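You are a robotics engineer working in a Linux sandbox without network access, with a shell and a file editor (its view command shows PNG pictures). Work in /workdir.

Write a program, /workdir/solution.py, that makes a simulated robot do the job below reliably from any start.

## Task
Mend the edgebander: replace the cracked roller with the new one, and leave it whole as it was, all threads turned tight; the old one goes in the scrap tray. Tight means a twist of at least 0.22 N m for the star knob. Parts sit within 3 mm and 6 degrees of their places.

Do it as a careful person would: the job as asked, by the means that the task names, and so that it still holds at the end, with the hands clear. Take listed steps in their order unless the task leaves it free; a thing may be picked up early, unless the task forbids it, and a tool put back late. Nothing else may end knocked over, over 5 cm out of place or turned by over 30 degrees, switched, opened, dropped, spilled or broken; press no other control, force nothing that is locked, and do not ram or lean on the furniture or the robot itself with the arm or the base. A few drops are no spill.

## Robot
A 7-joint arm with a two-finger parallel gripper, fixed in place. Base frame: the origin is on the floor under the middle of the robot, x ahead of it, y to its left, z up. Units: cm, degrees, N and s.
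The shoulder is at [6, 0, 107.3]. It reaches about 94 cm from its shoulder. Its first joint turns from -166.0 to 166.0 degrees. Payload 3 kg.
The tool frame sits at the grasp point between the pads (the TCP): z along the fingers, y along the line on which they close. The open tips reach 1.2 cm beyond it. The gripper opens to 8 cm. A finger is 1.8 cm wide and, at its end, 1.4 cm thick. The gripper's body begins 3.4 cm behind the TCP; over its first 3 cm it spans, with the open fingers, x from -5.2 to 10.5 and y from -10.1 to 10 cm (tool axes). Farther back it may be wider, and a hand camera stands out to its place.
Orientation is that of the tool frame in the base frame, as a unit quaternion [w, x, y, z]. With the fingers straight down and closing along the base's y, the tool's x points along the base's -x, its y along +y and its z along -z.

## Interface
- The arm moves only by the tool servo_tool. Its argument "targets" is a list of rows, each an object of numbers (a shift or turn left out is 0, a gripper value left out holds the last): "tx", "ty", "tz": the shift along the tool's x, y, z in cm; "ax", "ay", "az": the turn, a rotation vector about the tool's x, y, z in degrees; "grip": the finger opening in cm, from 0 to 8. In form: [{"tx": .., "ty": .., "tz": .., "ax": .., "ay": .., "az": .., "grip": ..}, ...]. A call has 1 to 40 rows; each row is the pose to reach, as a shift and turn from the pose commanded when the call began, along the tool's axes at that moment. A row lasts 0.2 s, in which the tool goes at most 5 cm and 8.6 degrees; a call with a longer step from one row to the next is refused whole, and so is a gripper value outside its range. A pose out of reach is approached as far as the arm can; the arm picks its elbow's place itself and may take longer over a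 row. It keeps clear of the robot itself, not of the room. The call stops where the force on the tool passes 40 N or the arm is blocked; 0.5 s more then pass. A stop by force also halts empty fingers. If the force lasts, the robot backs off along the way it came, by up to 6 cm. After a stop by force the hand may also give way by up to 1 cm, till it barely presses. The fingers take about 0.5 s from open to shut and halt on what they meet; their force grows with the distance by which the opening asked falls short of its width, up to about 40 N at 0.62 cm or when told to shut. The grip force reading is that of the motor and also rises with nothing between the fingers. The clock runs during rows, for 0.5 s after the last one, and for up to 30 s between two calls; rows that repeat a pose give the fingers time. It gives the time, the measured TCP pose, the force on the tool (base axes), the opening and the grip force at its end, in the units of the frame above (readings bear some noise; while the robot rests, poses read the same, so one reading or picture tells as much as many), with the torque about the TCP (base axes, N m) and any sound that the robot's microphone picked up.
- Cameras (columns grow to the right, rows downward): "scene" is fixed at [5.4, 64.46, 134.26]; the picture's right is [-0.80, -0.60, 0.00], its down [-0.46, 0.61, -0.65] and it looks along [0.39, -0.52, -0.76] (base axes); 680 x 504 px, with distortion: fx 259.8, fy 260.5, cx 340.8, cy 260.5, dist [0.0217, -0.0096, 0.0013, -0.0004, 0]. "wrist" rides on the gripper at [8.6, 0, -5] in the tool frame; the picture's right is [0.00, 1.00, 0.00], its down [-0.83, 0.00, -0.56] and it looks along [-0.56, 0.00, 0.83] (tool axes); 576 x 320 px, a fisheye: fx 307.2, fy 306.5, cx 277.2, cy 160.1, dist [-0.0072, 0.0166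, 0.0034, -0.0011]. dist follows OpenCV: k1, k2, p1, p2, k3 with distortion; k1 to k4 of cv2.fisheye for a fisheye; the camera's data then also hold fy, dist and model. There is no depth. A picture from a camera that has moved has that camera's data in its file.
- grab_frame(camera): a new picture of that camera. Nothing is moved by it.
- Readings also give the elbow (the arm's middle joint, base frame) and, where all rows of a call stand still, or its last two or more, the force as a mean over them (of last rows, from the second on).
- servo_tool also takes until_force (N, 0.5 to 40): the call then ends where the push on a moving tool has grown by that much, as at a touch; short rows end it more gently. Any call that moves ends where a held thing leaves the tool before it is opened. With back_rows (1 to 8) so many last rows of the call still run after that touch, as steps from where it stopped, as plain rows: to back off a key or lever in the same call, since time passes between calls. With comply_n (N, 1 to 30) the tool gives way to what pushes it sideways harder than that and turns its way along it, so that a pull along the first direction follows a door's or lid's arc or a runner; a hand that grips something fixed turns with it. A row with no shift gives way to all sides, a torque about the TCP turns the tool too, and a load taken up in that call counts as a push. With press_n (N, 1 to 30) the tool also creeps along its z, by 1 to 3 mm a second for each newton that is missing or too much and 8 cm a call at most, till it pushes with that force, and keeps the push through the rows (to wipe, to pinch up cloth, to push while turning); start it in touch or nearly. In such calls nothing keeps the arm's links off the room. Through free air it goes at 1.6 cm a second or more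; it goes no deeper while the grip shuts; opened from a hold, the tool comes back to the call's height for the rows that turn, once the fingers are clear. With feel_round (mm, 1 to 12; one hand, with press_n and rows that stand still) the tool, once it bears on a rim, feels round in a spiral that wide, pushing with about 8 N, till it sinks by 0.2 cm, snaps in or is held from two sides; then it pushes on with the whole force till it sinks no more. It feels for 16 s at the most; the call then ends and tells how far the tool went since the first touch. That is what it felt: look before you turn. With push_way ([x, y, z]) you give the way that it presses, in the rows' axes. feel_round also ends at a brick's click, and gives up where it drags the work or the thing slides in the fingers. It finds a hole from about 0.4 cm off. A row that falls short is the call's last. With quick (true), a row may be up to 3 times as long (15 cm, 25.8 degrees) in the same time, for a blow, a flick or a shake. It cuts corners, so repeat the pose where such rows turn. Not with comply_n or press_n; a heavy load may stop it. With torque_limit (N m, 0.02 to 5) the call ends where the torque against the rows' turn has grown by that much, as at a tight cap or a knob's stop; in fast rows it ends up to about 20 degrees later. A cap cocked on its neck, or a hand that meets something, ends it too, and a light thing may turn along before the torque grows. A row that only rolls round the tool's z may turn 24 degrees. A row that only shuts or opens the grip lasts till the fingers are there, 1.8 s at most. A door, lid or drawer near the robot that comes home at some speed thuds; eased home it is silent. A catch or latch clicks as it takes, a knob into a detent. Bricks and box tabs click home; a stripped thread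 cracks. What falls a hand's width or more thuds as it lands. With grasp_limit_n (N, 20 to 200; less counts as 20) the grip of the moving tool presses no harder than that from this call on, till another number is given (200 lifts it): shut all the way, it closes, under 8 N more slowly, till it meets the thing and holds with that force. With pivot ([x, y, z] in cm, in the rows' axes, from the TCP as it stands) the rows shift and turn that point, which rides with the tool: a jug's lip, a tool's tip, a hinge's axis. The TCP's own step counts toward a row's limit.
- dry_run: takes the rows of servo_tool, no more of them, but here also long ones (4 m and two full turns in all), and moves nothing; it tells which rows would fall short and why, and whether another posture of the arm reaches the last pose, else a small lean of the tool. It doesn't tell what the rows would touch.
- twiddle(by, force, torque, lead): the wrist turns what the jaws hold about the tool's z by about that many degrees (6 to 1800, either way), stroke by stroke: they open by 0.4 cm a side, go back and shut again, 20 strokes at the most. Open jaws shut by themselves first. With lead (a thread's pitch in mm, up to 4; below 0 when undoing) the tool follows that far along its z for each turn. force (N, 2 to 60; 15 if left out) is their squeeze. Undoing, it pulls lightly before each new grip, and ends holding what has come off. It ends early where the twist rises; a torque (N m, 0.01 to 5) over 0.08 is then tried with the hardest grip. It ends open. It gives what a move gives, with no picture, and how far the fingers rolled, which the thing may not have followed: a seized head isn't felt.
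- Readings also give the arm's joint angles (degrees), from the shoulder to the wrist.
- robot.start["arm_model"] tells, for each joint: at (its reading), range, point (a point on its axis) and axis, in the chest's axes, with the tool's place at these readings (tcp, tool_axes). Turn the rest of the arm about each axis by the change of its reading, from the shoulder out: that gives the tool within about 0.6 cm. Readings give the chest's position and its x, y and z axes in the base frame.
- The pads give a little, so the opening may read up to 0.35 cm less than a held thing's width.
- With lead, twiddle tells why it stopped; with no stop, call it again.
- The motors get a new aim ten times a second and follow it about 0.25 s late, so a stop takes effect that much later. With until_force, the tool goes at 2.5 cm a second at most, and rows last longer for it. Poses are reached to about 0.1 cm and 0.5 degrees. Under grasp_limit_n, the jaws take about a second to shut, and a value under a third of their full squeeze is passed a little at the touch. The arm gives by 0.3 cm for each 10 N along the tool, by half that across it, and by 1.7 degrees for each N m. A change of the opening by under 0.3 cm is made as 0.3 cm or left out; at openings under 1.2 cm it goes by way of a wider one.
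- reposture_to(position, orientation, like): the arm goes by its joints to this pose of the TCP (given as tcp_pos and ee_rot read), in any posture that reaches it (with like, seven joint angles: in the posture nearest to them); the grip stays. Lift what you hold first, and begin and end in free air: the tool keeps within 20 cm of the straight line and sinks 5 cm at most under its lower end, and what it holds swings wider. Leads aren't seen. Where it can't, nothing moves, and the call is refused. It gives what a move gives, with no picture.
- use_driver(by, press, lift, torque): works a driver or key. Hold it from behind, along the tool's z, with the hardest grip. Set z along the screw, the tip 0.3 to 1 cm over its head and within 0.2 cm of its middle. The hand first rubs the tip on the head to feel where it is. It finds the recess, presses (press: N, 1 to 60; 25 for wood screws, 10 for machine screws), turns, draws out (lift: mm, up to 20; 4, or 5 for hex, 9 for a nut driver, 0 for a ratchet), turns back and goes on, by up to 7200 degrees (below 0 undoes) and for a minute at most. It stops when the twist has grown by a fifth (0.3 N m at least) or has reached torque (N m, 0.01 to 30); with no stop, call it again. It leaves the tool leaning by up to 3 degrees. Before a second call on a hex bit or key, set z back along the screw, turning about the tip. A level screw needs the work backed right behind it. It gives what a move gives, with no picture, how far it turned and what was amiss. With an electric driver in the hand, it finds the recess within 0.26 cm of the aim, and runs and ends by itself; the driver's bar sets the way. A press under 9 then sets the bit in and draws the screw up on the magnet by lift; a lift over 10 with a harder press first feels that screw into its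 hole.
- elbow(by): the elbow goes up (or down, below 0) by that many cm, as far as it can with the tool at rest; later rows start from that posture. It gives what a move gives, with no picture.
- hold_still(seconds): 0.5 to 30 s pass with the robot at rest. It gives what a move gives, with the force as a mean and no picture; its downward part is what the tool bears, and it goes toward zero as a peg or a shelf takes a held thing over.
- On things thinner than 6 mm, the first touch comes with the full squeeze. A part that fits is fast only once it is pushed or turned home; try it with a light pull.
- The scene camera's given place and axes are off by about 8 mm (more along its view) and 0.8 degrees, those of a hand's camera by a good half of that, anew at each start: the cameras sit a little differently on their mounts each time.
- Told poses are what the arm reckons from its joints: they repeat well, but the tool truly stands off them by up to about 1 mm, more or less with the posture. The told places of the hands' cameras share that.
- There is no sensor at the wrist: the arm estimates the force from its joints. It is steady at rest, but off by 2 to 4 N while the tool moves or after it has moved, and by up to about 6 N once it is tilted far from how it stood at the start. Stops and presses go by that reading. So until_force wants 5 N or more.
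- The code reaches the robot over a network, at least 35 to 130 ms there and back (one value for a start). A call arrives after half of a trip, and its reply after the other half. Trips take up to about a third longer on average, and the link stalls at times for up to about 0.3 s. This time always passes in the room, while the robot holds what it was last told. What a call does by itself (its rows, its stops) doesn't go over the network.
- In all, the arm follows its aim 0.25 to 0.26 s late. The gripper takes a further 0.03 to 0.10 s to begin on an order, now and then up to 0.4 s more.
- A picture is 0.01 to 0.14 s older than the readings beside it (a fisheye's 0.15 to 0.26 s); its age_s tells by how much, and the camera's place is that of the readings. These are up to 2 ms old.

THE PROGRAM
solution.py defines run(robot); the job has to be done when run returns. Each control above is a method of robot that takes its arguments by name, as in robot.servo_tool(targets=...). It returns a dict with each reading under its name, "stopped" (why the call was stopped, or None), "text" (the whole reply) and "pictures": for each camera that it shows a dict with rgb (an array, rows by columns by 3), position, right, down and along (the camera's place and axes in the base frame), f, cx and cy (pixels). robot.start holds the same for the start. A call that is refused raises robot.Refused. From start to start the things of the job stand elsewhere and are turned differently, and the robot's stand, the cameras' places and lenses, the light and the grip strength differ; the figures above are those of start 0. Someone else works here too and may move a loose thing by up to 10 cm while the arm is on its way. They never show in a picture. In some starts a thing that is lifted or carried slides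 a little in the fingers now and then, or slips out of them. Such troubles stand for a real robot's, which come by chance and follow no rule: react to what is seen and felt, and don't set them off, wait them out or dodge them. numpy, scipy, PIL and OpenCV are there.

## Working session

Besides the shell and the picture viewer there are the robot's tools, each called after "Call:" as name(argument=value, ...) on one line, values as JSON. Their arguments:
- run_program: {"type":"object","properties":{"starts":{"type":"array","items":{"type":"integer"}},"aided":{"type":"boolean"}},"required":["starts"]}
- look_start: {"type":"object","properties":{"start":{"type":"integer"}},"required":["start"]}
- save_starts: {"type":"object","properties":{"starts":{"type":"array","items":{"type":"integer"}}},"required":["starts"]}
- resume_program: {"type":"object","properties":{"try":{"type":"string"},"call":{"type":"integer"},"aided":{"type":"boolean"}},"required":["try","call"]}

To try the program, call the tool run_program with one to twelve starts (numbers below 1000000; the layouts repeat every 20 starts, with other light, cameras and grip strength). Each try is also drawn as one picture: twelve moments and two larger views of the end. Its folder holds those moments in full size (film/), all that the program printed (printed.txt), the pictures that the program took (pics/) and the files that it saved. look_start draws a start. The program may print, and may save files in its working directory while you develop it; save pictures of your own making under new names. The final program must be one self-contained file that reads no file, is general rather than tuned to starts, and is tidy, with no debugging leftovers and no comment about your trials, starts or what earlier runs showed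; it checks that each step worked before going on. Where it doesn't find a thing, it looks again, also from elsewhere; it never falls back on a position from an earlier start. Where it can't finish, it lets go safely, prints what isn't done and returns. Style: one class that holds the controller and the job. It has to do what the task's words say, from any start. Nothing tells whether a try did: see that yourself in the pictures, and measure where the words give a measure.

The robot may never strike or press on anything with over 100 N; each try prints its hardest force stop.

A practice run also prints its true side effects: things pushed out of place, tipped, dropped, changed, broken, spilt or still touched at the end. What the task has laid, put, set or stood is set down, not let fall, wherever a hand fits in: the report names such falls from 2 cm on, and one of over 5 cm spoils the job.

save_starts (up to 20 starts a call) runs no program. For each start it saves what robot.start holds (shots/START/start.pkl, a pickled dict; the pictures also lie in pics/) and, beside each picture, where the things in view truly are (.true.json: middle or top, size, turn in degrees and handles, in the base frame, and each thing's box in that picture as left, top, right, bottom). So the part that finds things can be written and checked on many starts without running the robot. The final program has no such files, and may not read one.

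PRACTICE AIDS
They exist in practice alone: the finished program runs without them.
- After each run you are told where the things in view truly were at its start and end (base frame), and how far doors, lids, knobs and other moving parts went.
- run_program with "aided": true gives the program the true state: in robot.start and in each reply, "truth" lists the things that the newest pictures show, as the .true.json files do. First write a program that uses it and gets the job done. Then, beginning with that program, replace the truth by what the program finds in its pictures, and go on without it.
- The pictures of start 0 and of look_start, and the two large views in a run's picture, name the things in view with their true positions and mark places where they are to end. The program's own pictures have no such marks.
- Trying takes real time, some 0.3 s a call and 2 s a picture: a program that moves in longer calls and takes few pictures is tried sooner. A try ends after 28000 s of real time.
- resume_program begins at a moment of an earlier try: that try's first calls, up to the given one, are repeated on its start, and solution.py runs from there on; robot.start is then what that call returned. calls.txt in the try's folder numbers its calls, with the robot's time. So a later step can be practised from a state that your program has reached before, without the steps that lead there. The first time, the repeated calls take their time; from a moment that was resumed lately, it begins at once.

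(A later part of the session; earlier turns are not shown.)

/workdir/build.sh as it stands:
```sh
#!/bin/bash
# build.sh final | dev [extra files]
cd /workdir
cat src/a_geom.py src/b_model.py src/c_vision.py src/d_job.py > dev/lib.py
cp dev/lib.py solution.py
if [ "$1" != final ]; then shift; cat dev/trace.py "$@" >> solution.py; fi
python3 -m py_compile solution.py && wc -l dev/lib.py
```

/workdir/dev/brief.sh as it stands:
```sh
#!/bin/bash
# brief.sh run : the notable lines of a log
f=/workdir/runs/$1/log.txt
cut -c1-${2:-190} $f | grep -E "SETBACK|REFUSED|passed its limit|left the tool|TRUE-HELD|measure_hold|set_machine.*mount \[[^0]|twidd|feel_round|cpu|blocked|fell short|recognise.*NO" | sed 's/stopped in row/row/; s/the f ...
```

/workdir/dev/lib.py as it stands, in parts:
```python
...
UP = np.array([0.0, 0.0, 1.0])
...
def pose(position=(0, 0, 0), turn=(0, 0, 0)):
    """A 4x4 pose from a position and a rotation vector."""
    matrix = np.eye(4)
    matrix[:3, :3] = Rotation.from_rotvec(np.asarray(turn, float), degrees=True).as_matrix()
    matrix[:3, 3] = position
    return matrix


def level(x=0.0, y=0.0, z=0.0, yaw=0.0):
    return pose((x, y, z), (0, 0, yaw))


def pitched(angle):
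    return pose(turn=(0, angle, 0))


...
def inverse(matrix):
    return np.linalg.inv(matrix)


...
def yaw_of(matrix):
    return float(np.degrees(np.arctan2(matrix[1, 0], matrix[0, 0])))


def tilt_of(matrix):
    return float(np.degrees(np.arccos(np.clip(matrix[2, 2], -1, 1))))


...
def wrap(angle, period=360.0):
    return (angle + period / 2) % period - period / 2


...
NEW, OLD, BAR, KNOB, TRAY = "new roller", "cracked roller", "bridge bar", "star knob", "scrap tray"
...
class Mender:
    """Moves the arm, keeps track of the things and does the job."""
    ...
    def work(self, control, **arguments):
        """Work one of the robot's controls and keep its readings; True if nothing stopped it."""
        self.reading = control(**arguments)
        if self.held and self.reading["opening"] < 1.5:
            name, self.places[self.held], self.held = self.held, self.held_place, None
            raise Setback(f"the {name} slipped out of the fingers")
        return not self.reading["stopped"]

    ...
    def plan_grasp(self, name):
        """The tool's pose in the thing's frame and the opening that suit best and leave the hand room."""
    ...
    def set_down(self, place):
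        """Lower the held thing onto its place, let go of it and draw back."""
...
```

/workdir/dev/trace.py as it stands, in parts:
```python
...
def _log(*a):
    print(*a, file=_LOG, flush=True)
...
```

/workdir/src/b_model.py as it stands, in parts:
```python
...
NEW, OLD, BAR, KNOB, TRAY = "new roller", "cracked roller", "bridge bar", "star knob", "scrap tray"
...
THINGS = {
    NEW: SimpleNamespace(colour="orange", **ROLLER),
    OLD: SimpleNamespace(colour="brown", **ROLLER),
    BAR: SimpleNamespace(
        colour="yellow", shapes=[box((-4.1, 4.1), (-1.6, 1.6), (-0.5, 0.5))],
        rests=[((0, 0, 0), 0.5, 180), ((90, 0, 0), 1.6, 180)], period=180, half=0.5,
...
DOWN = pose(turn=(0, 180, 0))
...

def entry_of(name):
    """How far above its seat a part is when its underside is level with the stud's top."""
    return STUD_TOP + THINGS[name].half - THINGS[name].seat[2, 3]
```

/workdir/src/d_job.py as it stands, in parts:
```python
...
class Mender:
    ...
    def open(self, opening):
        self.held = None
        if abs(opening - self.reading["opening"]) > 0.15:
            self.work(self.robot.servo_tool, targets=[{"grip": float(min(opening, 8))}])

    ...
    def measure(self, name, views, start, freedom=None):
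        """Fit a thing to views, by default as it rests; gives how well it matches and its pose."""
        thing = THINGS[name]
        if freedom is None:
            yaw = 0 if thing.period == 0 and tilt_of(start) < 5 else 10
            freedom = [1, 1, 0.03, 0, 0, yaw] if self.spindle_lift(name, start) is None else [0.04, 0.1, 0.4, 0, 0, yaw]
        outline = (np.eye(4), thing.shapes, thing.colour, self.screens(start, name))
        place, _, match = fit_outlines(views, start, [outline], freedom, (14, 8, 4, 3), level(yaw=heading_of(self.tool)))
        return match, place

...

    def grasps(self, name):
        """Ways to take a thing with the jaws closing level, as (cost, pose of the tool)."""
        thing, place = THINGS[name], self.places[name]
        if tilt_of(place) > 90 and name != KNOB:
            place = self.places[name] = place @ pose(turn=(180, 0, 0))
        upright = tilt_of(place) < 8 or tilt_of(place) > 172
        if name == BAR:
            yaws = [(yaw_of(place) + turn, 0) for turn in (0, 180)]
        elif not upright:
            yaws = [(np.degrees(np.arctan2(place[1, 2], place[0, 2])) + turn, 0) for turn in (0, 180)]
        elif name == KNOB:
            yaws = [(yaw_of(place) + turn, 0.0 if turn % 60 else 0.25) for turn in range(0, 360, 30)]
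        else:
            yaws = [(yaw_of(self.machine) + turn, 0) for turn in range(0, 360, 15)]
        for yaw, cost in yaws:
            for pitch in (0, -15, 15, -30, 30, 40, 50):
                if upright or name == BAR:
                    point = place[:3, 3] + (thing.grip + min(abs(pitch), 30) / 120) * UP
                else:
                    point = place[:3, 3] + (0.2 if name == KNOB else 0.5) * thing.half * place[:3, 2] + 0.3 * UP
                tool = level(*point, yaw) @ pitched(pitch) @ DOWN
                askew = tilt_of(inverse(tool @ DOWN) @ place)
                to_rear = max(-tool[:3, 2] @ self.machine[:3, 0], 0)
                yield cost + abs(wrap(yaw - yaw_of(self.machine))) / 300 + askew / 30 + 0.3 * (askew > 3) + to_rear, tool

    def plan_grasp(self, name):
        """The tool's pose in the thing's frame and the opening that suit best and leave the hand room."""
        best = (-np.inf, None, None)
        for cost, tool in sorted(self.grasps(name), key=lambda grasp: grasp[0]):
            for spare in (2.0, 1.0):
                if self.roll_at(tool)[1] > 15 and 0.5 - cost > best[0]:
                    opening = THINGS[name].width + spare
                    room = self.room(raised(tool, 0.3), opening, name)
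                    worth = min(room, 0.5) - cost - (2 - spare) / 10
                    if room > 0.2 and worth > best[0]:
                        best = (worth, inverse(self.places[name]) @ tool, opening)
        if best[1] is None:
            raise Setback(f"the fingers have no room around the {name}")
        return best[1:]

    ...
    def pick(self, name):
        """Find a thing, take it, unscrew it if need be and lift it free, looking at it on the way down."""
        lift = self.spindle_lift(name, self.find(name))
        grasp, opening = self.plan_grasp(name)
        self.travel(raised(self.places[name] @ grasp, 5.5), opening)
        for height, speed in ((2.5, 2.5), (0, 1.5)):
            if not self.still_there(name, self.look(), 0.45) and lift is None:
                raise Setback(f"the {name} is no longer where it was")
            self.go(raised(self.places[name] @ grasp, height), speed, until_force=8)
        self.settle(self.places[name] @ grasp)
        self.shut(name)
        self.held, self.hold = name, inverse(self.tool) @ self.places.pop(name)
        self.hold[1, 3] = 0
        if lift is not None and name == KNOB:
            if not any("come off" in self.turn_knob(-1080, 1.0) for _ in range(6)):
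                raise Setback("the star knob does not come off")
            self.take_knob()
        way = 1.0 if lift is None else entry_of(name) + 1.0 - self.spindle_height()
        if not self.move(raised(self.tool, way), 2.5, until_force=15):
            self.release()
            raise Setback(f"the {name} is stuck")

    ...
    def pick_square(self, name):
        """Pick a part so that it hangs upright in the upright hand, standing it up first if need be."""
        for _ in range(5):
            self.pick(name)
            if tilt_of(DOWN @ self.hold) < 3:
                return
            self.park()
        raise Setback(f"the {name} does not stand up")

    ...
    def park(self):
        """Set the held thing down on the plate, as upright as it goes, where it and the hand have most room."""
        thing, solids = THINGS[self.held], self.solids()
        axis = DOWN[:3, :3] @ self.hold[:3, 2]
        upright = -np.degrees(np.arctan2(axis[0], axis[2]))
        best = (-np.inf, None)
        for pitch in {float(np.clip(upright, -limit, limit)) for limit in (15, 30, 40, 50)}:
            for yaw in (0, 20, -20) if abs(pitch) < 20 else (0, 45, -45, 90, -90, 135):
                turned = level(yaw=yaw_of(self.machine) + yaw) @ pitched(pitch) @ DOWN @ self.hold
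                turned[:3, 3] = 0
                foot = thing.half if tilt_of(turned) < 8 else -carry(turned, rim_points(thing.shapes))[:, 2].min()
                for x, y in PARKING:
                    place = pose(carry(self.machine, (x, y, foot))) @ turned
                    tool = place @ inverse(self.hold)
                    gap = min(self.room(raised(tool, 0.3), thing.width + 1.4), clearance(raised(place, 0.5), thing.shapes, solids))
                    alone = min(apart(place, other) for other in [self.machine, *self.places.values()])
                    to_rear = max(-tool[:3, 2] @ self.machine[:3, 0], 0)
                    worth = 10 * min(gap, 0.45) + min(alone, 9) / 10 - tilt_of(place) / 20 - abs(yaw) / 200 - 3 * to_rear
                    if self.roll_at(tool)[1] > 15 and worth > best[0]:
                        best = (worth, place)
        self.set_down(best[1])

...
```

```bash
cd /workdir && for s in 9 10 11 12 13 14; do echo == $s; dev/brief.sh 013_start$s 150 | grep -v -e "twidd.*-1080" -e "twidd.* 360 " -e cpu; done; grep -n -A75 "^fasten_knob" runs/013_start14/log.txt | cut -c1-170 | head -120
```

```text
== 9
set_machine [52.72 37.29 76.52] 44.99 mount [-0.08  0.21 -0.22] [-0.49  0.1   0.07]
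#119 pic 30 wrist TRUE-HELD cracked roller [-0.08 -0.1   1.63] t0
#144 pic 37 wrist TRUE-HELD roller [ 0.05 -0.08  1.67] t0
measure_hold 0.96 (-0.01 0.03 1.55 | 0.0 -0.1 44.8)
#168 pic 43 wrist TRUE-HELD bridge bar [ 0.03 -0.    0.92] t0
measure_hold 0.99 (-0.06 0.04 0.87 | 0.3 -0.2 -0.1)
#192 pic 48 wrist TRUE-HELD star knob [ 0.1  -0.06  0.84] t0
measure_hold 0.73 (0.03 0.02 0.80 | -0.2 -0.2 29.9)
#202 twidd t585 1080 (0.01 -0.05 7.95 y-140.9 t0.8) o4.76 F[1.5, 0.1, 0.3] Tz0.03 q7 119  fingers rolled: 
#204 twidd t657 1080 (0.03 -0.04 7.64 y28.8 t0.9) o4.76 F[0.0, 0.4, -0.4] Tz0.05 q7 -32 STOP the twist at 
== 10
set_machine [45.61 44.32 76.47] 45.05 mount [-0.05  0.54  0.17] [-0.44  0.23  0.44]
#122 pic 30 wrist TRUE-HELD cracked roller [-0.05 -0.01  1.57] t0
#146 pic 37 wrist TRUE-HELD roller [0.01 0.02 1.57] t1
measure_hold 1.00 (-0.02 0.07 1.50 | -0.1 -0.2 45.1)
#174 pic 43 wrist TRUE-HELD bridge bar [-0.   -0.04  0.94] t0
measure_hold 0.96 (-0.03 0.08 0.91 | 0.4 0.1 0.1)
#201 pic 48 wrist TRUE-HELD star knob [0.19 0.03 0.83] t0
measure_hold 0.69 (0.07 0.09 0.85 | -0.2 0.1 -30.5)
#210 twidd t588 1080 (-0.01 -0.10 7.99 y-131.3 t0.2) o4.76 F[0.6, -1.9, -1.5] Tz-0.06 q7 119  fingers roll
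#212 twidd t662 1080 (0.12 -0.03 7.69 y22.5 t0.8) o4.78 F[1.6, -2.0, -1.5] Tz-0.08 q7 -16 STOP the twist a
== 11
set_machine [31.46 37.15 76.42] 45.00 mount [ 0.32 -0.53 -0.85] [-0.62  0.16 -0.48]
#122 pic 30 wrist TRUE-HELD cracked roller [-0.07  0.04  1.52] t0
#147 pic 37 wrist TRUE-HELD roller [-0.12 -0.03  1.52] t0
measure_hold 1.00 (-0.03 0.02 1.43 | -0.1 -0.4 45.0)
#173 pic 43 wrist TRUE-HELD bridge bar [-0.03 -0.02  0.85] t0
measure_hold 0.98 (0.01 0.05 0.82 | 0.1 -0.3 -0.3)
#200 pic 48 wrist TRUE-HELD star knob [ 0.02 -0.02  0.82] t0
measure_hold 0.75 (0.02 0.01 0.84 | -0.4 -0.0 -30.4)
#209 twidd t590 1080 (0.05 0.00 8.01 y-81.5 t0.9) o4.76 F[-0.8, -0.3, 0.9] Tz0.05 q7 99  fingers rolled: 9
#211 twidd t662 1080 (0.17 0.01 7.71 y19.7 t1.0) o4.67 F[-0.1, -1.1, -0.5] Tz0.01 q7 2 STOP the twist at t
== 12
set_machine [49.21 40.68 76.44] 44.82 mount [ 0.14  0.26 -0.84] [-0.47 -0.26  0.01]
#124 pic 30 wrist TRUE-HELD cracked roller [-0.03 -0.05  1.51] t0
#149 pic 37 wrist TRUE-HELD roller [-0.12 -0.02  1.6 ] t0
measure_hold 1.00 (-0.08 0.01 1.48 | -0.1 0.2 45.1)
#177 pic 43 wrist TRUE-HELD bridge bar [-0.01 -0.02  1.02] t0
measure_hold 0.94 (-0.05 -0.05 0.96 | -0.1 -0.1 0.5)
#203 pic 48 wrist TRUE-HELD star knob [0.04 0.   0.8 ] t0
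measure_hold 0.75 (0.02 -0.03 0.77 | -0.4 -0.4 -29.6)
#214 twidd t571 1080 (0.03 0.01 7.62 y-140.4 t0.5) o4.75 F[1.3, 2.1, 0.6] Tz-0.01 q7 119  fingers rolled: 
#216 twidd t641 1080 (0.13 0.08 7.28 y26.5 t0.5) o4.79 F[1.2, 0.5, 0.8] Tz-0.10 q7 -22 STOP the twist at t
== 13
set_machine [45.77 37.19 76.43] 44.92 mount [-0.05 -0.41  1.13] [0.28 0.39 0.37]
#120 pic 30 wrist TRUE-HELD cracked roller [0.07 0.07 1.61] t0
#145 pic 37 wrist TRUE-HELD roller [0.03 0.01 1.52] t1
measure_hold 1.00 (-0.00 -0.06 1.46 | 0.0 -0.4 44.8)
#171 pic 43 wrist TRUE-HELD bridge bar [0.1  0.07 0.94] t0
measure_hold 1.00 (0.04 -0.07 0.95 | -0.0 -0.1 0.1)
#198 pic 48 wrist TRUE-HELD star knob [0.1  0.06 0.8 ] t0
measure_hold 0.88 (-0.03 -0.05 0.79 | 0.3 0.0 -29.7)
#209 twidd t595 1080 (-0.06 0.06 7.96 y-140.6 t0.6) o4.75 F[0.8, 0.0, 0.0] Tz-0.05 q7 119  fingers rolled:
#211 twidd t664 1080 (-0.07 0.07 7.73 y29.2 t0.7) o4.75 F[-0.5, 0.5, 0.1] Tz-0.10 q7 -31 STOP the twist at
== 14
set_machine [45.61 23.05 76.39] 45.13 mount [ 0.47  0.06 -0.28] [-0.33 -0.19  0.19]
#123 pic 30 wrist TRUE-HELD cracked roller [ 0.   -0.01  1.52] t0
#146 pic 37 wrist TRUE-HELD roller [-0.14 -0.06  2.46] t0
measure_hold 0.99 (-0.02 -0.02 2.49 | 0.0 -0.2 45.2)
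#174 pic 43 wrist TRUE-HELD bridge bar [-0.06 -0.06  0.74] t1
measure_hold 0.99 (-0.06 0.02 0.83 | 0.3 -0.1 0.2)
SETBACK in pick : the star knob is no longer where it was
#236 pic 57 wrist TRUE-HELD star knob [ 0.08 -0.05  0.71] t1
measure_hold 0.71 (0.09 -0.03 0.74 | -0.1 -0.0 31.0)
#246 twidd t671 1080 (-0.01 0.02 7.98 y-108.7 t0.1) o4.75 F[0.3, 0.1, -1.3] Tz0.35 q7 95  fingers rolled: 
#248 twidd t740 1080 (0.02 0.06 7.73 y27.6 t0.3) o4.67 F[-1.2, -0.1, -1.2] Tz0.13 q7 -36 STOP the twist at
272:fasten_knob []
273-pick [star knob]
274-find [star knob]
275-      #185 servo t497  (-6.25 -9.63 13.19 y-0.1 t0.3) o7.03 F[-1.1, -0.3, -0.5] Tz0.11 q7 -32  
276-      #186 servo t498  (-6.29 -9.58 10.98 y0.3 t0.1) o7.03 F[-0.3, -0.3, -0.1] Tz0.08 q7 -16  
277-      #187 pic 45 wrist
278-   measure star knob 1.00 (-6.24 -9.61 1.09 y29.9 t0.2)
279-   plan_grasp [(-6.24 -9.61 1.94 y-0.1 t0.0) 5.40]
280-      #188 servo t499  (-6.29 -9.60 10.99 y0.3 t0.1) o5.43 F[-0.2, -0.3, -0.1] Tz0.08 q7 -16  
281-      #189 servo t502 {'until_force': 10} (-6.24 -9.62 7.46 y-0.2 t0.5) o5.43 F[-0.2, -0.8, 0.8] Tz0.07 q7 -6  
282-      #190 pic 46 wrist TRUE star knob [-5.13  0.12  1.11] y28 t0
283-   measure star knob 0.00 (-6.24 -9.61 1.09 y29.9 t0.2)
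284-SETBACK in pick : the star knob is no longer where it was
285-let_go []
286-      #191 servo t503  (-6.28 -9.58 10.95 y-0.2 t0.5) o5.43 F[-0.3, 0.2, -2.3] Tz-0.06 q7 -16  
287:fasten_knob []
288-pick [star knob]
289-find [star knob]
290-      #192 servo t504  (-6.28 -9.57 10.95 y-0.2 t0.5) o7.03 F[-0.3, 0.2, -2.4] Tz-0.03 q7 -16  
291-      #193 pic 47 wrist
292-   measure star knob 0.00 (-6.24 -9.61 1.09 y29.9 t0.2)
293-inspect [star knob (-6.24 -9.61 1.09 y29.9 t0.2)]
294-      #194 servo t506  (-6.27 -13.65 10.98 y-0.2 t0.0) o7.03 F[-0.2, 0.5, -1.5] Tz0.10 q7 -17  
295-      #195 pic 48 wrist
296-      #196 servo t507  (-6.22 -5.60 11.08 y0.3 t0.1) o7.03 F[-0.6, -0.3, -2.6] Tz0.05 q7 -20  
297-      #197 pic 49 wrist
298-   measure star knob 0.99 (-5.25 0.22 1.16 y-31.9 t0.0)
299-   measure star knob 0.64 (-4.89 0.44 1.17 y148.7 t180.0)
300-   measure star knob 0.63 (-5.17 0.27 1.56 y-151.5 t90.0)
301-   measure star knob 0.99 (-5.25 0.22 1.16 y-31.9 t0.0)
302-   measure star knob 0.64 (-4.89 0.43 1.17 y148.8 t180.0)
303-   measure star knob 0.57 (-5.47 -0.07 1.55 y40.7 t90.0)
304-   measure star knob 0.99 (-5.25 0.22 1.16 y-32.0 t0.0)
305-   measure star knob 0.61 (-5.05 0.31 1.44 y-152.5 t58.0)
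306-   recognise star knob (-5.25 0.22 1.16 y-31.9 t0.0)
307-      #198 servo t512  (-5.25 -3.76 11.08 y-0.4 t0.4) o7.03 F[-0.5, -1.9, -1.6] Tz0.22 q7 -16  
308-      #199 pic 50 wrist
309-      #200 servo t513  (-5.33 4.21 11.05 y0.2 t0.2) o7.03 F[0.3, -1.5, -0.6] Tz0.14 q7 -26  
310-      #201 pic 51 wrist
311-   measure star knob 0.58 (-4.97 0.32 1.17 y148.8 t180.0)
312-   measure star knob 0.46 (-5.46 0.09 1.53 y31.2 t90.0)
313-   measure star knob 0.99 (-5.30 0.15 1.15 y-31.6 t0.0)
314-   measure star knob 0.56 (-5.10 0.02 1.44 y147.0 t58.0)
315-   measure star knob 0.44 (-5.53 0.44 1.55 y-49.2 t90.0)
316-   measure star knob 0.99 (-5.30 0.15 1.15 y-31.4 t0.0)
317-   measure star knob 0.55 (-5.10 0.02 1.44 y147.4 t58.0)
318-   measure star knob 0.57 (-4.98 0.32 1.18 y149.3 t180.0)
319-   recognise star knob (-5.30 0.15 1.15 y-31.6 t0.0)
320-   plan_grasp [(-5.30 0.15 2.13 y-1.6 t15.0) 5.40]
321-      #202 servo t518  (-5.33 4.20 11.05 y0.2 t0.1) o5.43 F[0.3, -1.5, -0.6] Tz0.13 q7 -26  
322-      #203 servo t520  (-5.23 0.19 11.07 y-1.4 t15.0) o5.43 F[-1.1, 0.2, 0.2] Tz0.03 q7 -49  
323-      #204 servo t522 {'until_force': 10} (-5.36 0.02 7.59 y-1.6 t14.7) o5.43 F[-0.5, 0.8, -0.3] Tz0.02 q7 -22  
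324-      #205 pic 52 wrist
325-   measure star knob 0.86 (-5.15 0.19 1.13 y-31.8 t0.0)
326-      #206 servo t524 {'until_force': 8} (-5.17 0.26 4.68 y-1.7 t15.3) o5.43 F[-0.2, -0.6, -1.5] Tz0.07 q7 -22  
327-      #207 pic 53 wrist
328-   measure star knob 0.77 (-5.12 0.21 1.15 y-32.2 t0.0)
329-      #208 servo t527 {'until_force': 8} (-5.12 0.19 2.12 y-2.4 t15.3) o5.43 F[0.7, 0.8, 0.0] Tz0.24 q7 -24  
330-      #209 servo t528  (-5.08 0.24 2.13 y-2.2 t14.8) o5.43 F[-0.1, 0.0, -0.2] Tz0.15 q7 -24  
331-      #210 servo t529  (-5.09 0.24 2.13 y-2.2 t14.8) o5.43 F[0.0, 0.1, -0.2] Tz0.12 q7 -24  
332-      #211 servo t530  (-5.09 0.24 2.13 y-2.2 t14.8) o5.43 F[0.0, 0.0, -0.1] Tz0.15 q7 -24  
333-      #212 servo t532  (-5.12 0.22 2.12 y-2.3 t15.2) o3.04 F[0.6, 0.2, -0.8] Tz0.34 q7 -24  
334-      #213 servo t533 {'until_force': 15} (-5.11 0.20 3.09 y-2.3 t15.2) o3.04 F[0.5, 0.3, -2.7] Tz0.10 q7 -23  
335-park []
336-set_down [(-6.20 -9.50 1.15 y-29.9 t0.0)]
337-      #214 servo t535  (-5.14 0.23 3.62 y-2.3 t15.2) o3.04 F[0.9, 0.0, -1.9] Tz0.02 q7 -23  
338-      #215 servo t537  (-6.23 -9.53 3.67 y-0.1 t15.0) o3.04 F[0.0, 0.6, -2.0] Tz0.01 q7 -31  
339-      #216 servo t540 {'until_force': 6.0} (-6.21 -9.56 2.12 y-0.1 t15.0) o3.04 F[-0.5, 0.3, -0.6] Tz-0.04 q7 -31 STOP stopped in row 13: the force on the tool change
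340-      #217 servo t541  (-6.21 -9.56 2.12 y-0.1 t15.0) o4.26 F[-0.5, 0.5, -1.0] Tz-0.07 q7 -31  
341-      #218 servo t542  (-6.24 -9.55 5.08 y-0.1 t15.0) o4.26 F[0.9, 0.7, -0.5] Tz0.05 q7 -30  
342-pick [star knob]
343-find [star knob]
344-      #219 servo t544  (-6.22 -9.48 11.00 y-0.1 t14.9) o4.26 F[1.3, -1.1, -2.2] Tz0.16 q7 -41  
345-      #220 servo t545  (-6.23 -9.51 11.00 y-0.1 t14.9) o7.03 F[1.3, -1.2, -2.3] Tz0.19 q7 -41  
346-      #221 servo t546  (-6.23 -9.58 11.01 y-0.2 t0.1) o7.03 F[-0.9, 0.2, 0.4] Tz0.04 q7 -21  
347-      #222 pic 54 wrist TRUE star knob [-6.28 -9.63  1.11] y30 t0
348-   measure star knob 0.99 (-6.37 -9.60 1.11 y-30.7 t0.2)
349-   plan_grasp [(-6.37 -9.60 1.96 y-0.7 t0.0) 5.40]
350-      #223 servo t548  (-6.23 -9.56 11.00 y-0.2 t0.3) o5.43 F[-0.9, 0.1, 0.4] Tz0.03 q7 -21  
351-      #224 servo t550 {'until_force': 10} (-6.36 -9.58 7.45 y-0.5 t0.3) o5.43 F[-1.1, -0.8, 1.0] Tz0.08 q7 -10  
352-      #225 pic 55 wrist
353-   measure star knob 1.00 (-6.34 -9.59 1.10 y-30.1 t0.2)
354-      #226 servo t552 {'until_force': 8} (-6.38 -9.57 4.49 y-0.1 t0.4) o5.43 F[-1.4, -0.5, -0.3] Tz0.03 q7 -3  
355-      #227 pic 56 wrist
356-   measure star knob 0.81 (-6.28 -9.58 1.10 y-30.4 t0.2)
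357-      #228 servo t555 {'until_force': 8} (-6.25 -9.63 1.97 y-0.6 t0.2) o5.43 F[-0.5, -0.5, 1.3] Tz-0.03 q7 2  
358-      #229 servo t556  (-6.26 -9.62 1.97 y-0.6 t0.2) o5.43 F[-0.4, -0.6, 1.4] Tz-0.03 q7 2  
359-      #230 servo t557  (-6.33 -9.50 1.91 y0.0 t0.3) o5.43 F[0.2, -0.4, 0.1] Tz0.07 q7 2  
360-      #231 servo t558  (-6.19 -9.60 1.92 y-0.6 t0.2) o5.43 F[-0.6, 0.2, 0.0] Tz0.03 q7 2  
361-      #232 servo t560  (-6.19 -9.60 1.93 y-0.6 t0.2) o3.04 F[-0.6, 0.4, 0.1] Tz0.01 q7 2  
362-      #233 servo t561 {'until_force': 15} (-6.23 -9.59 2.95 y-0.6 t0.2) o3.04 F[-0.2, -0.2, -2.1] Tz-0.07 q7 0  
```

```bash
cd /workdir && grep -h "^set_down" runs/013_start{9,10,11}/log.txt; cat dev/t8.py; cat dev/util.py; sed -n 100,175p runs/013_start9/log.txt | cut -c1-150
```

```text
set_down [(-6.20 -9.50 1.15 y-29.7 t0.1)]
set_down [(-6.20 4.00 0.50 y-20.0 t0.3)]
set_down [(0.75 40.06 0.12 y0.1 t0.0)]
set_down [(-6.20 -9.50 1.15 y29.9 t0.3)]
set_down [(-6.20 4.00 0.50 y-20.0 t0.0)]
set_down [(0.69 40.03 0.12 y0.0 t0.0)]
set_down [(-6.20 -9.50 1.15 y29.9 t0.2)]
set_down [(-6.20 4.00 0.50 y-20.1 t0.1)]
set_down [(0.83 40.04 0.12 y-0.0 t0.0)]
from util import *
import time
m,v=state('/workdir/runs/010_start0/p044.pkl')
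print({k:pl(m,P) for k,P in m.places.items()})
base=dict(m.places)
def plan(name,P):
    m.places=dict(base); m.places[name]=m.machine@P
    try: g,o=m.plan_grasp(name)
    except Setback: return None
    T=m.places[name]@g
    return wrap(heading_of(T)-yaw_of(m.machine)), tilt_of(T@DOWN)*np.sign(-T[2,0] if abs(T[2,0])>1e-3 else 1), o, T
def table(name,f,us,vs):
    t=time.time()
    for u in us:
        print('%5.1f'%u,end=' ')
        for vv in vs:
            r=plan(name,f(u,vv)); print('   ---    ' if r is None else '%4.0f/%3.0f%s '%(r[0],r[1],' ' if r[2]>THINGS[name].width+1.5 else 'n'),end='')
        print()
    print('%.2f s each'%((time.time()-t)/len(us)/len(vs)))
vs=[-10,-7,-4,-2,0,2,4,7,10,15]
print('knob'); table(KNOB,lambda u,v:level(u,v,1.15,50),[-7,-5,-3.9],vs)
print('knob'); table(KNOB,lambda u,v:level(u,v,1.15,15),[-5,-3.9],vs)
base.pop(KNOB); base.pop(BAR)
print('bar'); table(BAR,lambda u,v:level(u,v,.5,0),[-7.5,-6.3],vs)
print('bar90'); table(BAR,lambda u,v:level(u,v,.5,90),[-6.3,-5],vs)
base.pop(NEW)
print('roller'); table(NEW,lambda u,v:level(u,v,2.1,0),[-6.3,-4.3,4],vs)
print('lying u'); table(NEW,lambda u,v:level(u,v,2.1,0)@pitched(90),[-6.3,-4.3,4],vs)
print('lying v'); table(NEW,lambda u,v:level(u,v,2.1,90)@pitched(90),[-6.3,-4.3,4],vs)
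import pickle, glob, sys, importlib
sys.path.insert(0,'/workdir/dev')
from lib import *
def load(f): return pickle.load(open(f,'rb'))
def tool_of(d):
    q=d['rot']; T=np.eye(4); T[:3,:3]=Rotation.from_quat([q[1],q[2],q[3],q[0]]).as_matrix(); T[:3,3]=d['tcp']; return T
def lview(f, opening=None, mount=None):
    d=load(f); T=tool_of(d)
    v=make_view(d['pic'], [(T, fingers(opening or d.get('opening',8)))] if d['pic']['model']=='fisheye' else None); v.raw=d['pic']['rgb']; v.tool=T; v.truth=d.get('truth')
    if mount is not None: v.camera=v.camera@mount
    return v
def draw(v, items, s=2, edges=None):
    im=cv2.resize(v.raw[:,:,::-1],None,fx=s,fy=s,interpolation=cv2.INTER_CUBIC)
    for place,shapes,col in items:
        for sh in ([shapes] if len(shapes)<4 else [[x] for x in shapes]):
            P=silhouette(sh,carry(inverse(place),v.camera[:3,3]))[0]
            for p in project(v,carry(place,P)):
                if np.abs(p).max()<2000: cv2.circle(im,tuple(((p+.5)*s*4-2).astype(int)),3,col,-1,cv2.LINE_AA,2)
    return im
def grid(ims, out, cols):
    ims=list(ims)
    h=max(i.shape[0] for i in ims); w=max(i.shape[1] for i in ims)
    ims=[cv2.copyMakeBorder(i,0,h-i.shape[0],0,w-i.shape[1],0) for i in ims]
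    while len(ims)%cols: ims.append(np.zeros_like(ims[0]))
    cv2.imwrite(out,np.vstack([np.hstack(ims[i:i+cols]) for i in range(0,len(ims),cols)]))
class _R:
    Refused=RuntimeError
    def __init__(s): s.start=load('/workdir/shots/0/start.pkl')
def state(f):
    "Mender with the state saved beside a picture, and its view"
    d=load(f); m=Mender(_R()); m.reading=dict(m.reading,tcp_pos=d['tcp'],ee_rot=d['rot'],opening=d['opening'])
    m.machine,m.mount,m.places,m.held,m.hold=d['machine'],d['mount'],d['places'],d['held'],d['hold']
    v=lview(f,mount=d['mount'] if d['pic']['model']=='fisheye' else None)
    return m,v
def pl(m,P):
    P=inverse(m.machine)@P
    return '(%.2f %.2f %.2f y%.1f t%.1f)' % (*P[:3, 3], yaw_of(P), tilt_of(P))
      #71 servo t293  (-6.24 -9.45 4.87 y0.2 t0.3) o4.23 F[-0.9, -0.6, -1.5] Tz0.03 q7 -8  
find [star knob]
      #72 servo t295  (-6.25 -9.51 11.01 y0.2 t0.3) o4.23 F[0.5, -0.6, -2.0] Tz-0.21 q7 -10  
      #73 servo t296  (-6.25 -9.51 11.01 y0.2 t0.3) o7.03 F[0.5, -0.6, -2.0] Tz-0.20 q7 -10  
      #74 pic 20 wrist TRUE star knob [-6.37 -9.6   0.98] y150 t0
   measure star knob 1.00 (-6.24 -9.54 1.11 y-30.1 t0.2)
take_off [bridge bar]
pick [bridge bar]
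find [bridge bar]
      #75 servo t297  (-6.19 -9.53 13.20 y0.2 t0.3) o7.03 F[0.0, -0.8, -1.4] Tz-0.10 q7 -11  
      #76 servo t299  (2.53 -0.01 13.18 y-0.4 t0.4) o7.03 F[0.1, -1.3, -1.1] Tz-0.01 q7 2  
      #77 pic 21 wrist
   measure bridge bar 0.93 (2.48 -0.05 5.18 y0.0 t0.0)
   plan_grasp [(2.48 -0.05 6.08 y0.0 t0.0) 5.20]
      #78 servo t300  (2.52 -0.03 13.19 y-0.3 t0.4) o5.21 F[0.0, -1.2, -1.0] Tz0.00 q7 2  
      #79 servo t302  (2.49 -0.03 11.55 y0.0 t0.2) o5.21 F[0.2, -0.8, 0.3] Tz0.20 q7 2  
      #80 pic 22 wrist
   measure bridge bar 0.93 (2.51 -0.01 5.20 y-0.1 t0.0)
      #81 servo t304 {'until_force': 8} (2.51 -0.05 8.62 y0.0 t0.3) o5.21 F[0.6, 0.5, 0.2] Tz0.00 q7 3  
      #82 pic 23 wrist
   measure bridge bar 0.96 (2.51 0.02 5.15 y-0.0 t0.0)
      #83 servo t307 {'until_force': 8} (2.46 -0.03 6.08 y0.0 t0.3) o5.21 F[0.6, 0.5, 2.1] Tz0.07 q7 4  
      #84 servo t308  (2.55 0.04 6.06 y0.0 t0.3) o5.21 F[-0.3, 0.6, 1.7] Tz0.03 q7 4  
      #85 servo t309  (2.53 0.03 6.06 y0.0 t0.3) o5.21 F[-0.4, -0.9, 1.4] Tz-0.12 q7 4  
      #86 servo t310  (2.48 0.01 6.08 y0.0 t0.3) o3.11 F[2.0, -0.9, 1.6] Tz-0.12 q7 4  
      #87 servo t313 {'until_force': 15} (2.53 0.04 9.21 y0.0 t0.3) o3.11 F[1.0, -0.1, -2.3] Tz-0.15 q7 3  
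park []
set_down [(-6.20 4.00 0.50 y-20.0 t0.3)]
      #88 servo t314  (2.53 0.04 9.57 y0.0 t0.3) o3.11 F[-0.1, -1.8, -2.4] Tz-0.19 q7 3  
      #89 servo t316  (-6.22 4.04 9.60 y-20.0 t0.3) o3.11 F[0.4, -1.6, -0.3] Tz0.24 q7 24  
      #90 servo t319 {'until_force': 10} (-6.19 4.02 2.93 y-20.0 t0.3) o3.11 F[-0.4, -0.9, 0.5] Tz-0.03 q7 27  
      #91 servo t323 {'until_force': 6.0} (-6.20 4.01 1.37 y-20.0 t0.3) o3.11 F[-1.1, 0.1, 1.5] Tz0.14 q7 28 STOP stopped in row 14: the force on the 
      #92 servo t324  (-6.20 4.01 1.36 y-20.0 t0.3) o4.34 F[-0.9, 0.3, 0.5] Tz0.15 q7 28  
      #93 servo t325  (-6.21 4.02 4.35 y-20.0 t0.3) o4.34 F[-0.7, -0.7, -0.3] Tz-0.19 q7 26  
find [bridge bar]
      #94 servo t327  (-6.21 4.04 11.02 y-20.0 t0.3) o4.34 F[0.6, -1.3, -1.3] Tz-0.08 q7 23  
      #95 servo t328  (-6.26 4.01 11.00 y-20.0 t0.3) o7.03 F[-0.1, -0.6, -0.1] Tz-0.05 q7 23  
      #96 servo t330  (-6.18 4.00 10.98 y-0.2 t0.3) o7.03 F[-0.2, -1.0, -0.1] Tz0.26 q7 5  
      #97 pic 24 wrist TRUE bridge bar [-6.23  3.98  0.38] y-20 t0
   measure bridge bar 0.96 (-6.20 4.02 0.46 y-20.3 t0.2)
scrap_old_roller []
find [scrap tray]
      #98 servo t334  (0.53 40.11 11.18 y0.1 t0.3) o7.03 F[0.5, -2.1, -1.7] Tz0.16 q7 40  
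      #99 pic 25 wrist
   measure scrap tray 0.66 (0.75 40.06 -0.98 y90.0 t0.0)
find [cracked roller]
      #100 servo t338  (-0.02 -0.05 11.12 y0.2 t0.5) o7.03 F[-0.5, -0.2, -1.0] Tz0.11 q7 1  
      #101 servo t339  (0.04 0.04 10.97 y-0.3 t0.3) o7.03 F[0.3, -0.8, 0.5] Tz-0.03 q7 2  
      #102 pic 26 wrist
   measure cracked roller 1.00 (-0.00 -0.00 2.48 y-0.0 t0.0)
pick [cracked roller]
find [cracked roller]
      #103 pic 27 wrist
   measure cracked roller 1.00 (0.00 -0.00 2.48 y-0.0 t0.0)
   plan_grasp [(0.00 -0.00 3.93 y0.0 t0.0) 6.20]
      #104 servo t340  (0.04 0.04 10.97 y-0.3 t0.3) o6.23 F[0.3, -0.8, 0.5] Tz-0.03 q7 2  
      #105 servo t342 {'until_force': 10} (0.00 -0.03 9.48 y0.2 t0.4) o6.23 F[-0.5, -0.3, 2.5] Tz0.17 q7 2  
      #106 pic 28 wrist
   measure cracked roller 0.99 (-0.00 -0.02 2.50 y0.0 t0.0)
      #107 servo t344 {'until_force': 8} (-0.05 0.02 6.45 y0.2 t0.3) o6.23 F[0.5, -1.3, 2.6] Tz0.21 q7 3  
      #108 pic 29 wrist
   measure cracked roller 1.00 (0.00 0.01 2.51 y0.0 t0.0)
      #109 servo t347 {'until_force': 8} (0.04 -0.02 3.97 y-0.2 t0.3) o6.23 F[0.0, -1.1, 0.8] Tz0.04 q7 4  
      #110 servo t348  (0.04 -0.02 3.97 y-0.2 t0.3) o6.23 F[0.0, -1.2, 0.8] Tz0.04 q7 4  
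      #111 servo t349  (-0.03 0.04 3.96 y0.3 t0.7) o6.23 F[-0.2, -1.9, 1.2] Tz0.02 q7 4  
      #112 servo t350  (-0.01 0.06 3.96 y0.0 t0.4) o6.23 F[1.2, -0.8, -0.3] Tz-0.02 q7 4  
      #113 servo t352  (-0.02 0.01 3.96 y-0.1 t0.3) o4.20 F[1.2, -0.7, -0.4] Tz0.02 q7 4  
      #114 servo t356 {'until_force': 15} (-0.05 0.02 11.30 y-0.1 t0.3) o4.20 F[1.0, -0.1, -3.2] Tz-0.07 q7 1  
      #115 servo t357  (-0.05 0.00 11.72 y-0.1 t0.3) o4.20 F[0.0, -0.8, -2.9] Tz-0.01 q7 1  
      #116 servo t361  (0.60 30.07 11.62 y-0.1 t0.4) o4.20 F[-1.3, -1.6, -1.6] Tz-0.11 q7 32  
      #117 servo t364 {'until_force': 10} (0.54 30.06 5.23 y-0.1 t0.3) o4.20 F[-1.0, -1.4, 0.0] Tz0.06 q7 34  
      #118 servo t366  (0.68 40.06 5.21 y0.3 t0.4) o4.20 F[0.6, -1.1, -0.7] Tz0.09 q7 40  
      #119 pic 30 wrist TRUE-HELD cracked roller [-0.08 -0.1   1.63] t0
   measure scrap tray 0.67 (0.66 40.06 -1.01 y90.0 t0.0)
set_down [(0.75 40.06 0.12 y0.1 t0.0)]
      #120 servo t368 {'until_force': 10} (0.68 40.04 3.09 y-0.2 t0.4) o4.20 F[0.3, -1.4, 0.2] Tz0.13 q7 41  
```

```bash
cd /workdir && python3 - <<'EOF'
import re
p='src/b_model.py'; s=open(p).read()
s=s.replace('''def entry_of(name):''','''def lean_of(name, place):
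    """How far a thing is from upright; all but the knob are the same either way up."""
    return tilt_of(place) if name == KNOB else abs(wrap(tilt_of(place), 180))


def entry_of(name):''')
open(p,'w').write(s)
p='src/d_job.py'; s=open(p).read()
a=s.index('    def grasps(self, name):'); b=s.index('    def plan_grasp')
s=s[:a]+'''    def grasps(self, name):
        """Ways to take a thing with the jaws closing level, as (cost, pose of the tool)."""
        thing, place, front = THINGS[name], self.places[name], yaw_of(self.machine)
        axis = place[:3, 2]
        lying = name != BAR and abs(axis[2]) < 0.99
        if name == BAR:
            yaws = [(yaw_of(place) + turn, 0) for turn in (0, 180)]
        elif lying:
            yaws = [(np.degrees(np.arctan2(axis[1], axis[0])) + turn, 0) for turn in (0, 180)]
        elif name == KNOB:
            yaws = [(yaw_of(place) + turn, 0.0 if turn % 60 else 0.25) for turn in range(0, 360, 30)]
            yaws += [(front + turn, 1.0) for turn in range(0, 360, 90)]
        else:
            yaws = [(front + turn, 0) for turn in range(0, 360, 15)]
        for yaw, cost in yaws:
            for pitch in (0, -15, 15, -30, 30, 40, 50):
                tool = level(*place[:3, 3], yaw) @ pitched(pitch) @ DOWN
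                if lying:
                    tool[:3, 3] += 0.3 * UP + axis * (0.25 if name == KNOB else -1.4 * tool[:3, 2] @ axis)
                else:
                    tool[2, 3] += thing.grip + min(abs(pitch), 30) / 120
                askew = lean_of(name, inverse(tool @ DOWN) @ place)
                to_rear = max(-tool[:3, 2] @ self.machine[:3, 0], 0)
                yield cost + abs(wrap(yaw - front)) / 300 + askew / 30 + 0.3 * (askew > 3) + to_rear, tool

'''+s[b:]
s=s.replace('''            if tilt_of(DOWN @ self.hold) < 3:
                return
''','''            if lean_of(name, DOWN @ self.hold) < 3:
                return
''')
s=s.replace('''        self.hold[1, 3] = 0
''','''        self.hold[1, 3] = 0
        if name != KNOB and tilt_of(DOWN @ self.hold) > 90:
            self.hold = self.hold @ pose(turn=(180, 0, 0))
''')
s=s.replace('''        upright = -np.degrees(np.arctan2(axis[0], axis[2]))
''','''        upright = wrap(-np.degrees(np.arctan2(axis[0], axis[2])) - 10, 360 if self.held == KNOB else 180) + 10
''')
s=s.replace('''                foot = thing.half if tilt_of(turned) < 8 else''','''                lean = lean_of(self.held, turned)
                foot = thing.half if lean < 8 else''')
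s=s.replace("min(alone, 9) / 10 - tilt_of(place) / 20 -","min(alone, 9) / 10 - lean / 20 -")
s=s.replace("yaw = 0 if thing.period == 0 and tilt_of(start) < 5 else 10","yaw = 0 if thing.period == 0 and lean_of(name, start) < 5 else 10")
open(p,'w').write(s)
EOF
./build.sh dev && cd dev && python3 t8.py
```

```text
1051 dev/lib.py
{'scrap tray': '(2.48 27.11 -0.96 y80.1 t0.0)', 'star knob': '(-6.47 11.94 1.11 y49.5 t0.0)', 'cracked roller': '(2.40 27.08 0.16 y0.1 t0.0)', 'new roller': '(0.01 -0.03 2.46 y-0.0 t0.0)', 'bridge bar': '(2.50 0.02 5.17 y0.1 t0.0)'}
knob
 -7.0   20/  0    20/  0    20/  0    20/ 15    20/ 15    20/ 15   -40/  0   -40/  0   -40/  0    20/  0  
 -5.0   20/  0    20/ 15    20/ 15    20/ 15    20/ 15   -10/ 15    20/ 15   -10/  0   -10/  0    20/  0  
 -3.9   90/  0    90/  0   -90/-15     0/ 30    20/ 30     0/ 30    90/-15     0/ 15     0/ 15   -10/  0  
0.23 s each
knob
 -5.0   15/  0    15/  0   -15/ 15    15/ 15   -15/ 15   -15/ 15   -15/ 15   -15/ 15   -15/  0   -15/  0  
 -3.9   15/  0    90/  0   -90/-15     0/ 30   -15/ 30     0/ 30    90/-15     0/ 15     0/ 15     0/  0  
0.30 s each
bar
 -7.5   -0/  0    -0/  0    -0/  0    -0/  0    -0/  0    -0/  0    -0/  0    -0/  0    -0/  0    -0/  0  
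 -6.3   -0/  0    -0/  0    -0/  0    -0/  0    -0/  0    -0/  0    -0/  0    -0/  0    -0/  0    -0/  0  
0.01 s each
bar90
 -6.3    ---       ---       ---     -90/-30n    ---      90/-30n    ---       ---       ---       ---    
 -5.0    ---       ---       ---       ---       ---       ---       ---       ---       ---       ---    
0.14 s each
roller
 -6.3   -0/  0    -0/  0    -0/  0    -0/  0    -0/  0    -0/  0    -0/  0    -0/  0    -0/  0    -0/  0  
 -4.3   -0/  0    -0/  0    -0/  0    -0/  0    -0/  0    -0/  0    -0/  0    -0/  0    -0/  0    -0/  0  
  4.0  -15/  0   -15/  0   -90/  0    30/  0    -0/  0   -30/  0    90/  0    60/  0     ---       ---    
0.15 s each
lying u
 -6.3  180/-50   180/-50   180/-50   180/-50   180/-50   180/-50   180/-50   180/-50   180/-50   180/-50  
 -4.3  180/-50   180/-50   180/-50   180/-50   180/-50   180/-50   180/-50   180/-50   180/-50   180/-50  
  4.0    0/-50     0/-50     ---       0/-50     0/-40     ---       ---       ---       ---       ---    
0.04 s each
lying v
 -6.3  -90/  0n  -90/  0n    ---     -90/-40    90/-40    90/-40     ---     -90/  0n   90/  0n   90/  0n 
 -4.3  -90/-50   -90/-50   -90/-30   -90/-30     ---      90/-30    90/-30    90/-30   -90/-30    90/-50  
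  4.0  -90/-50   -90/-50   -90/-40   -90/-40     ---       ---      90/-15     ---       ---       ---    
0.09 s each
```

```bash
cd /workdir && cat > dev/inject.py <<'EOF'


# ================= development only: staged mishaps =================
import os as _os
_rng = np.random.default_rng(int(_os.environ.get('SEED', 0)) + int(_time.time() * 1000) % 100000)
def _stage(m):
    seed = int(m.robot.start['pictures']['scene']['rgb'].astype(np.int64).sum())
    return np.random.default_rng(seed)
_PLAN = {}
_rows0 = Mender.rows
def _rows(self, steps, **options):
    if not _PLAN:
        rng = _stage(self)
        _PLAN.update(rng=rng, todo={(str(n), str(ph)) for n, ph in _CHOOSE(rng)})
        _log('INJECT plan', _PLAN['todo'])
    steps = np.asarray(steps, float)
    phase = 'on' if self.held == NEW or _PLAN.get('late') else 'off'
    if self.held == NEW: _PLAN['late'] = True
    if self.held and not options and np.linalg.norm(steps[-1, :2]) > 4 and (self.held, phase) in _PLAN['todo']:
        _PLAN['todo'].discard((self.held, phase))
        k = int(_PLAN['rng'].integers(0, max(len(steps) - 3, 1)))
        rows = [dict(zip(("tx", "ty", "tz", "ax", "ay", "az"), map(float, step))) for step in steps]
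        rows[k]['grip'] = self.reading['opening'] + 0.7
        rows[min(k + 3, len(rows) - 1)]['grip'] = 0
        _log('INJECT slip of', self.held, 'row', k, 'of', len(rows))
        self.reading = self.robot.servo_tool(targets=rows[:k + 5])
        return self.work(self.robot.servo_tool, targets=[{'grip': 0}])
    return _rows0(self, steps, **options)
Mender.rows = _rows
def _CHOOSE(rng):
    all_ = [(KNOB, 'off'), (BAR, 'off'), (OLD, 'off'), (NEW, 'on'), (BAR, 'on'), (KNOB, 'on')]
    return [all_[i] for i in rng.choice(6, 2, replace=False)]
EOF
sed -i 's/"SETBACK|/"INJECT|SETBACK|/' dev/brief.sh
cat > dev/trouble.sh <<'EOF'
#!/bin/bash
# trouble.sh RUNNO : setbacks, and what was seen after them
for d in /workdir/runs/$1_start*; do echo "== $(basename $d)"; grep -E "INJECT|SETBACK|REFUSED|passed its limit|left the tool|blocked|fell short|recognise|feel_round|TRUE .* t([1-9][0-9]|[4-9])|plan_grasp.* t([1-9][0-9]|[4-9])|^set_down.* t([1-9][0-9]|[4-9])" $d/log.txt | sed 's/^ *//' | awk 'NR>2 || /INJECT|SETB/' | cut -c1-${2:-140} | uniq; done
EOF
chmod +x dev/trouble.sh; ./build.sh dev dev/inject.py
```

```text
1051 dev/lib.py
```

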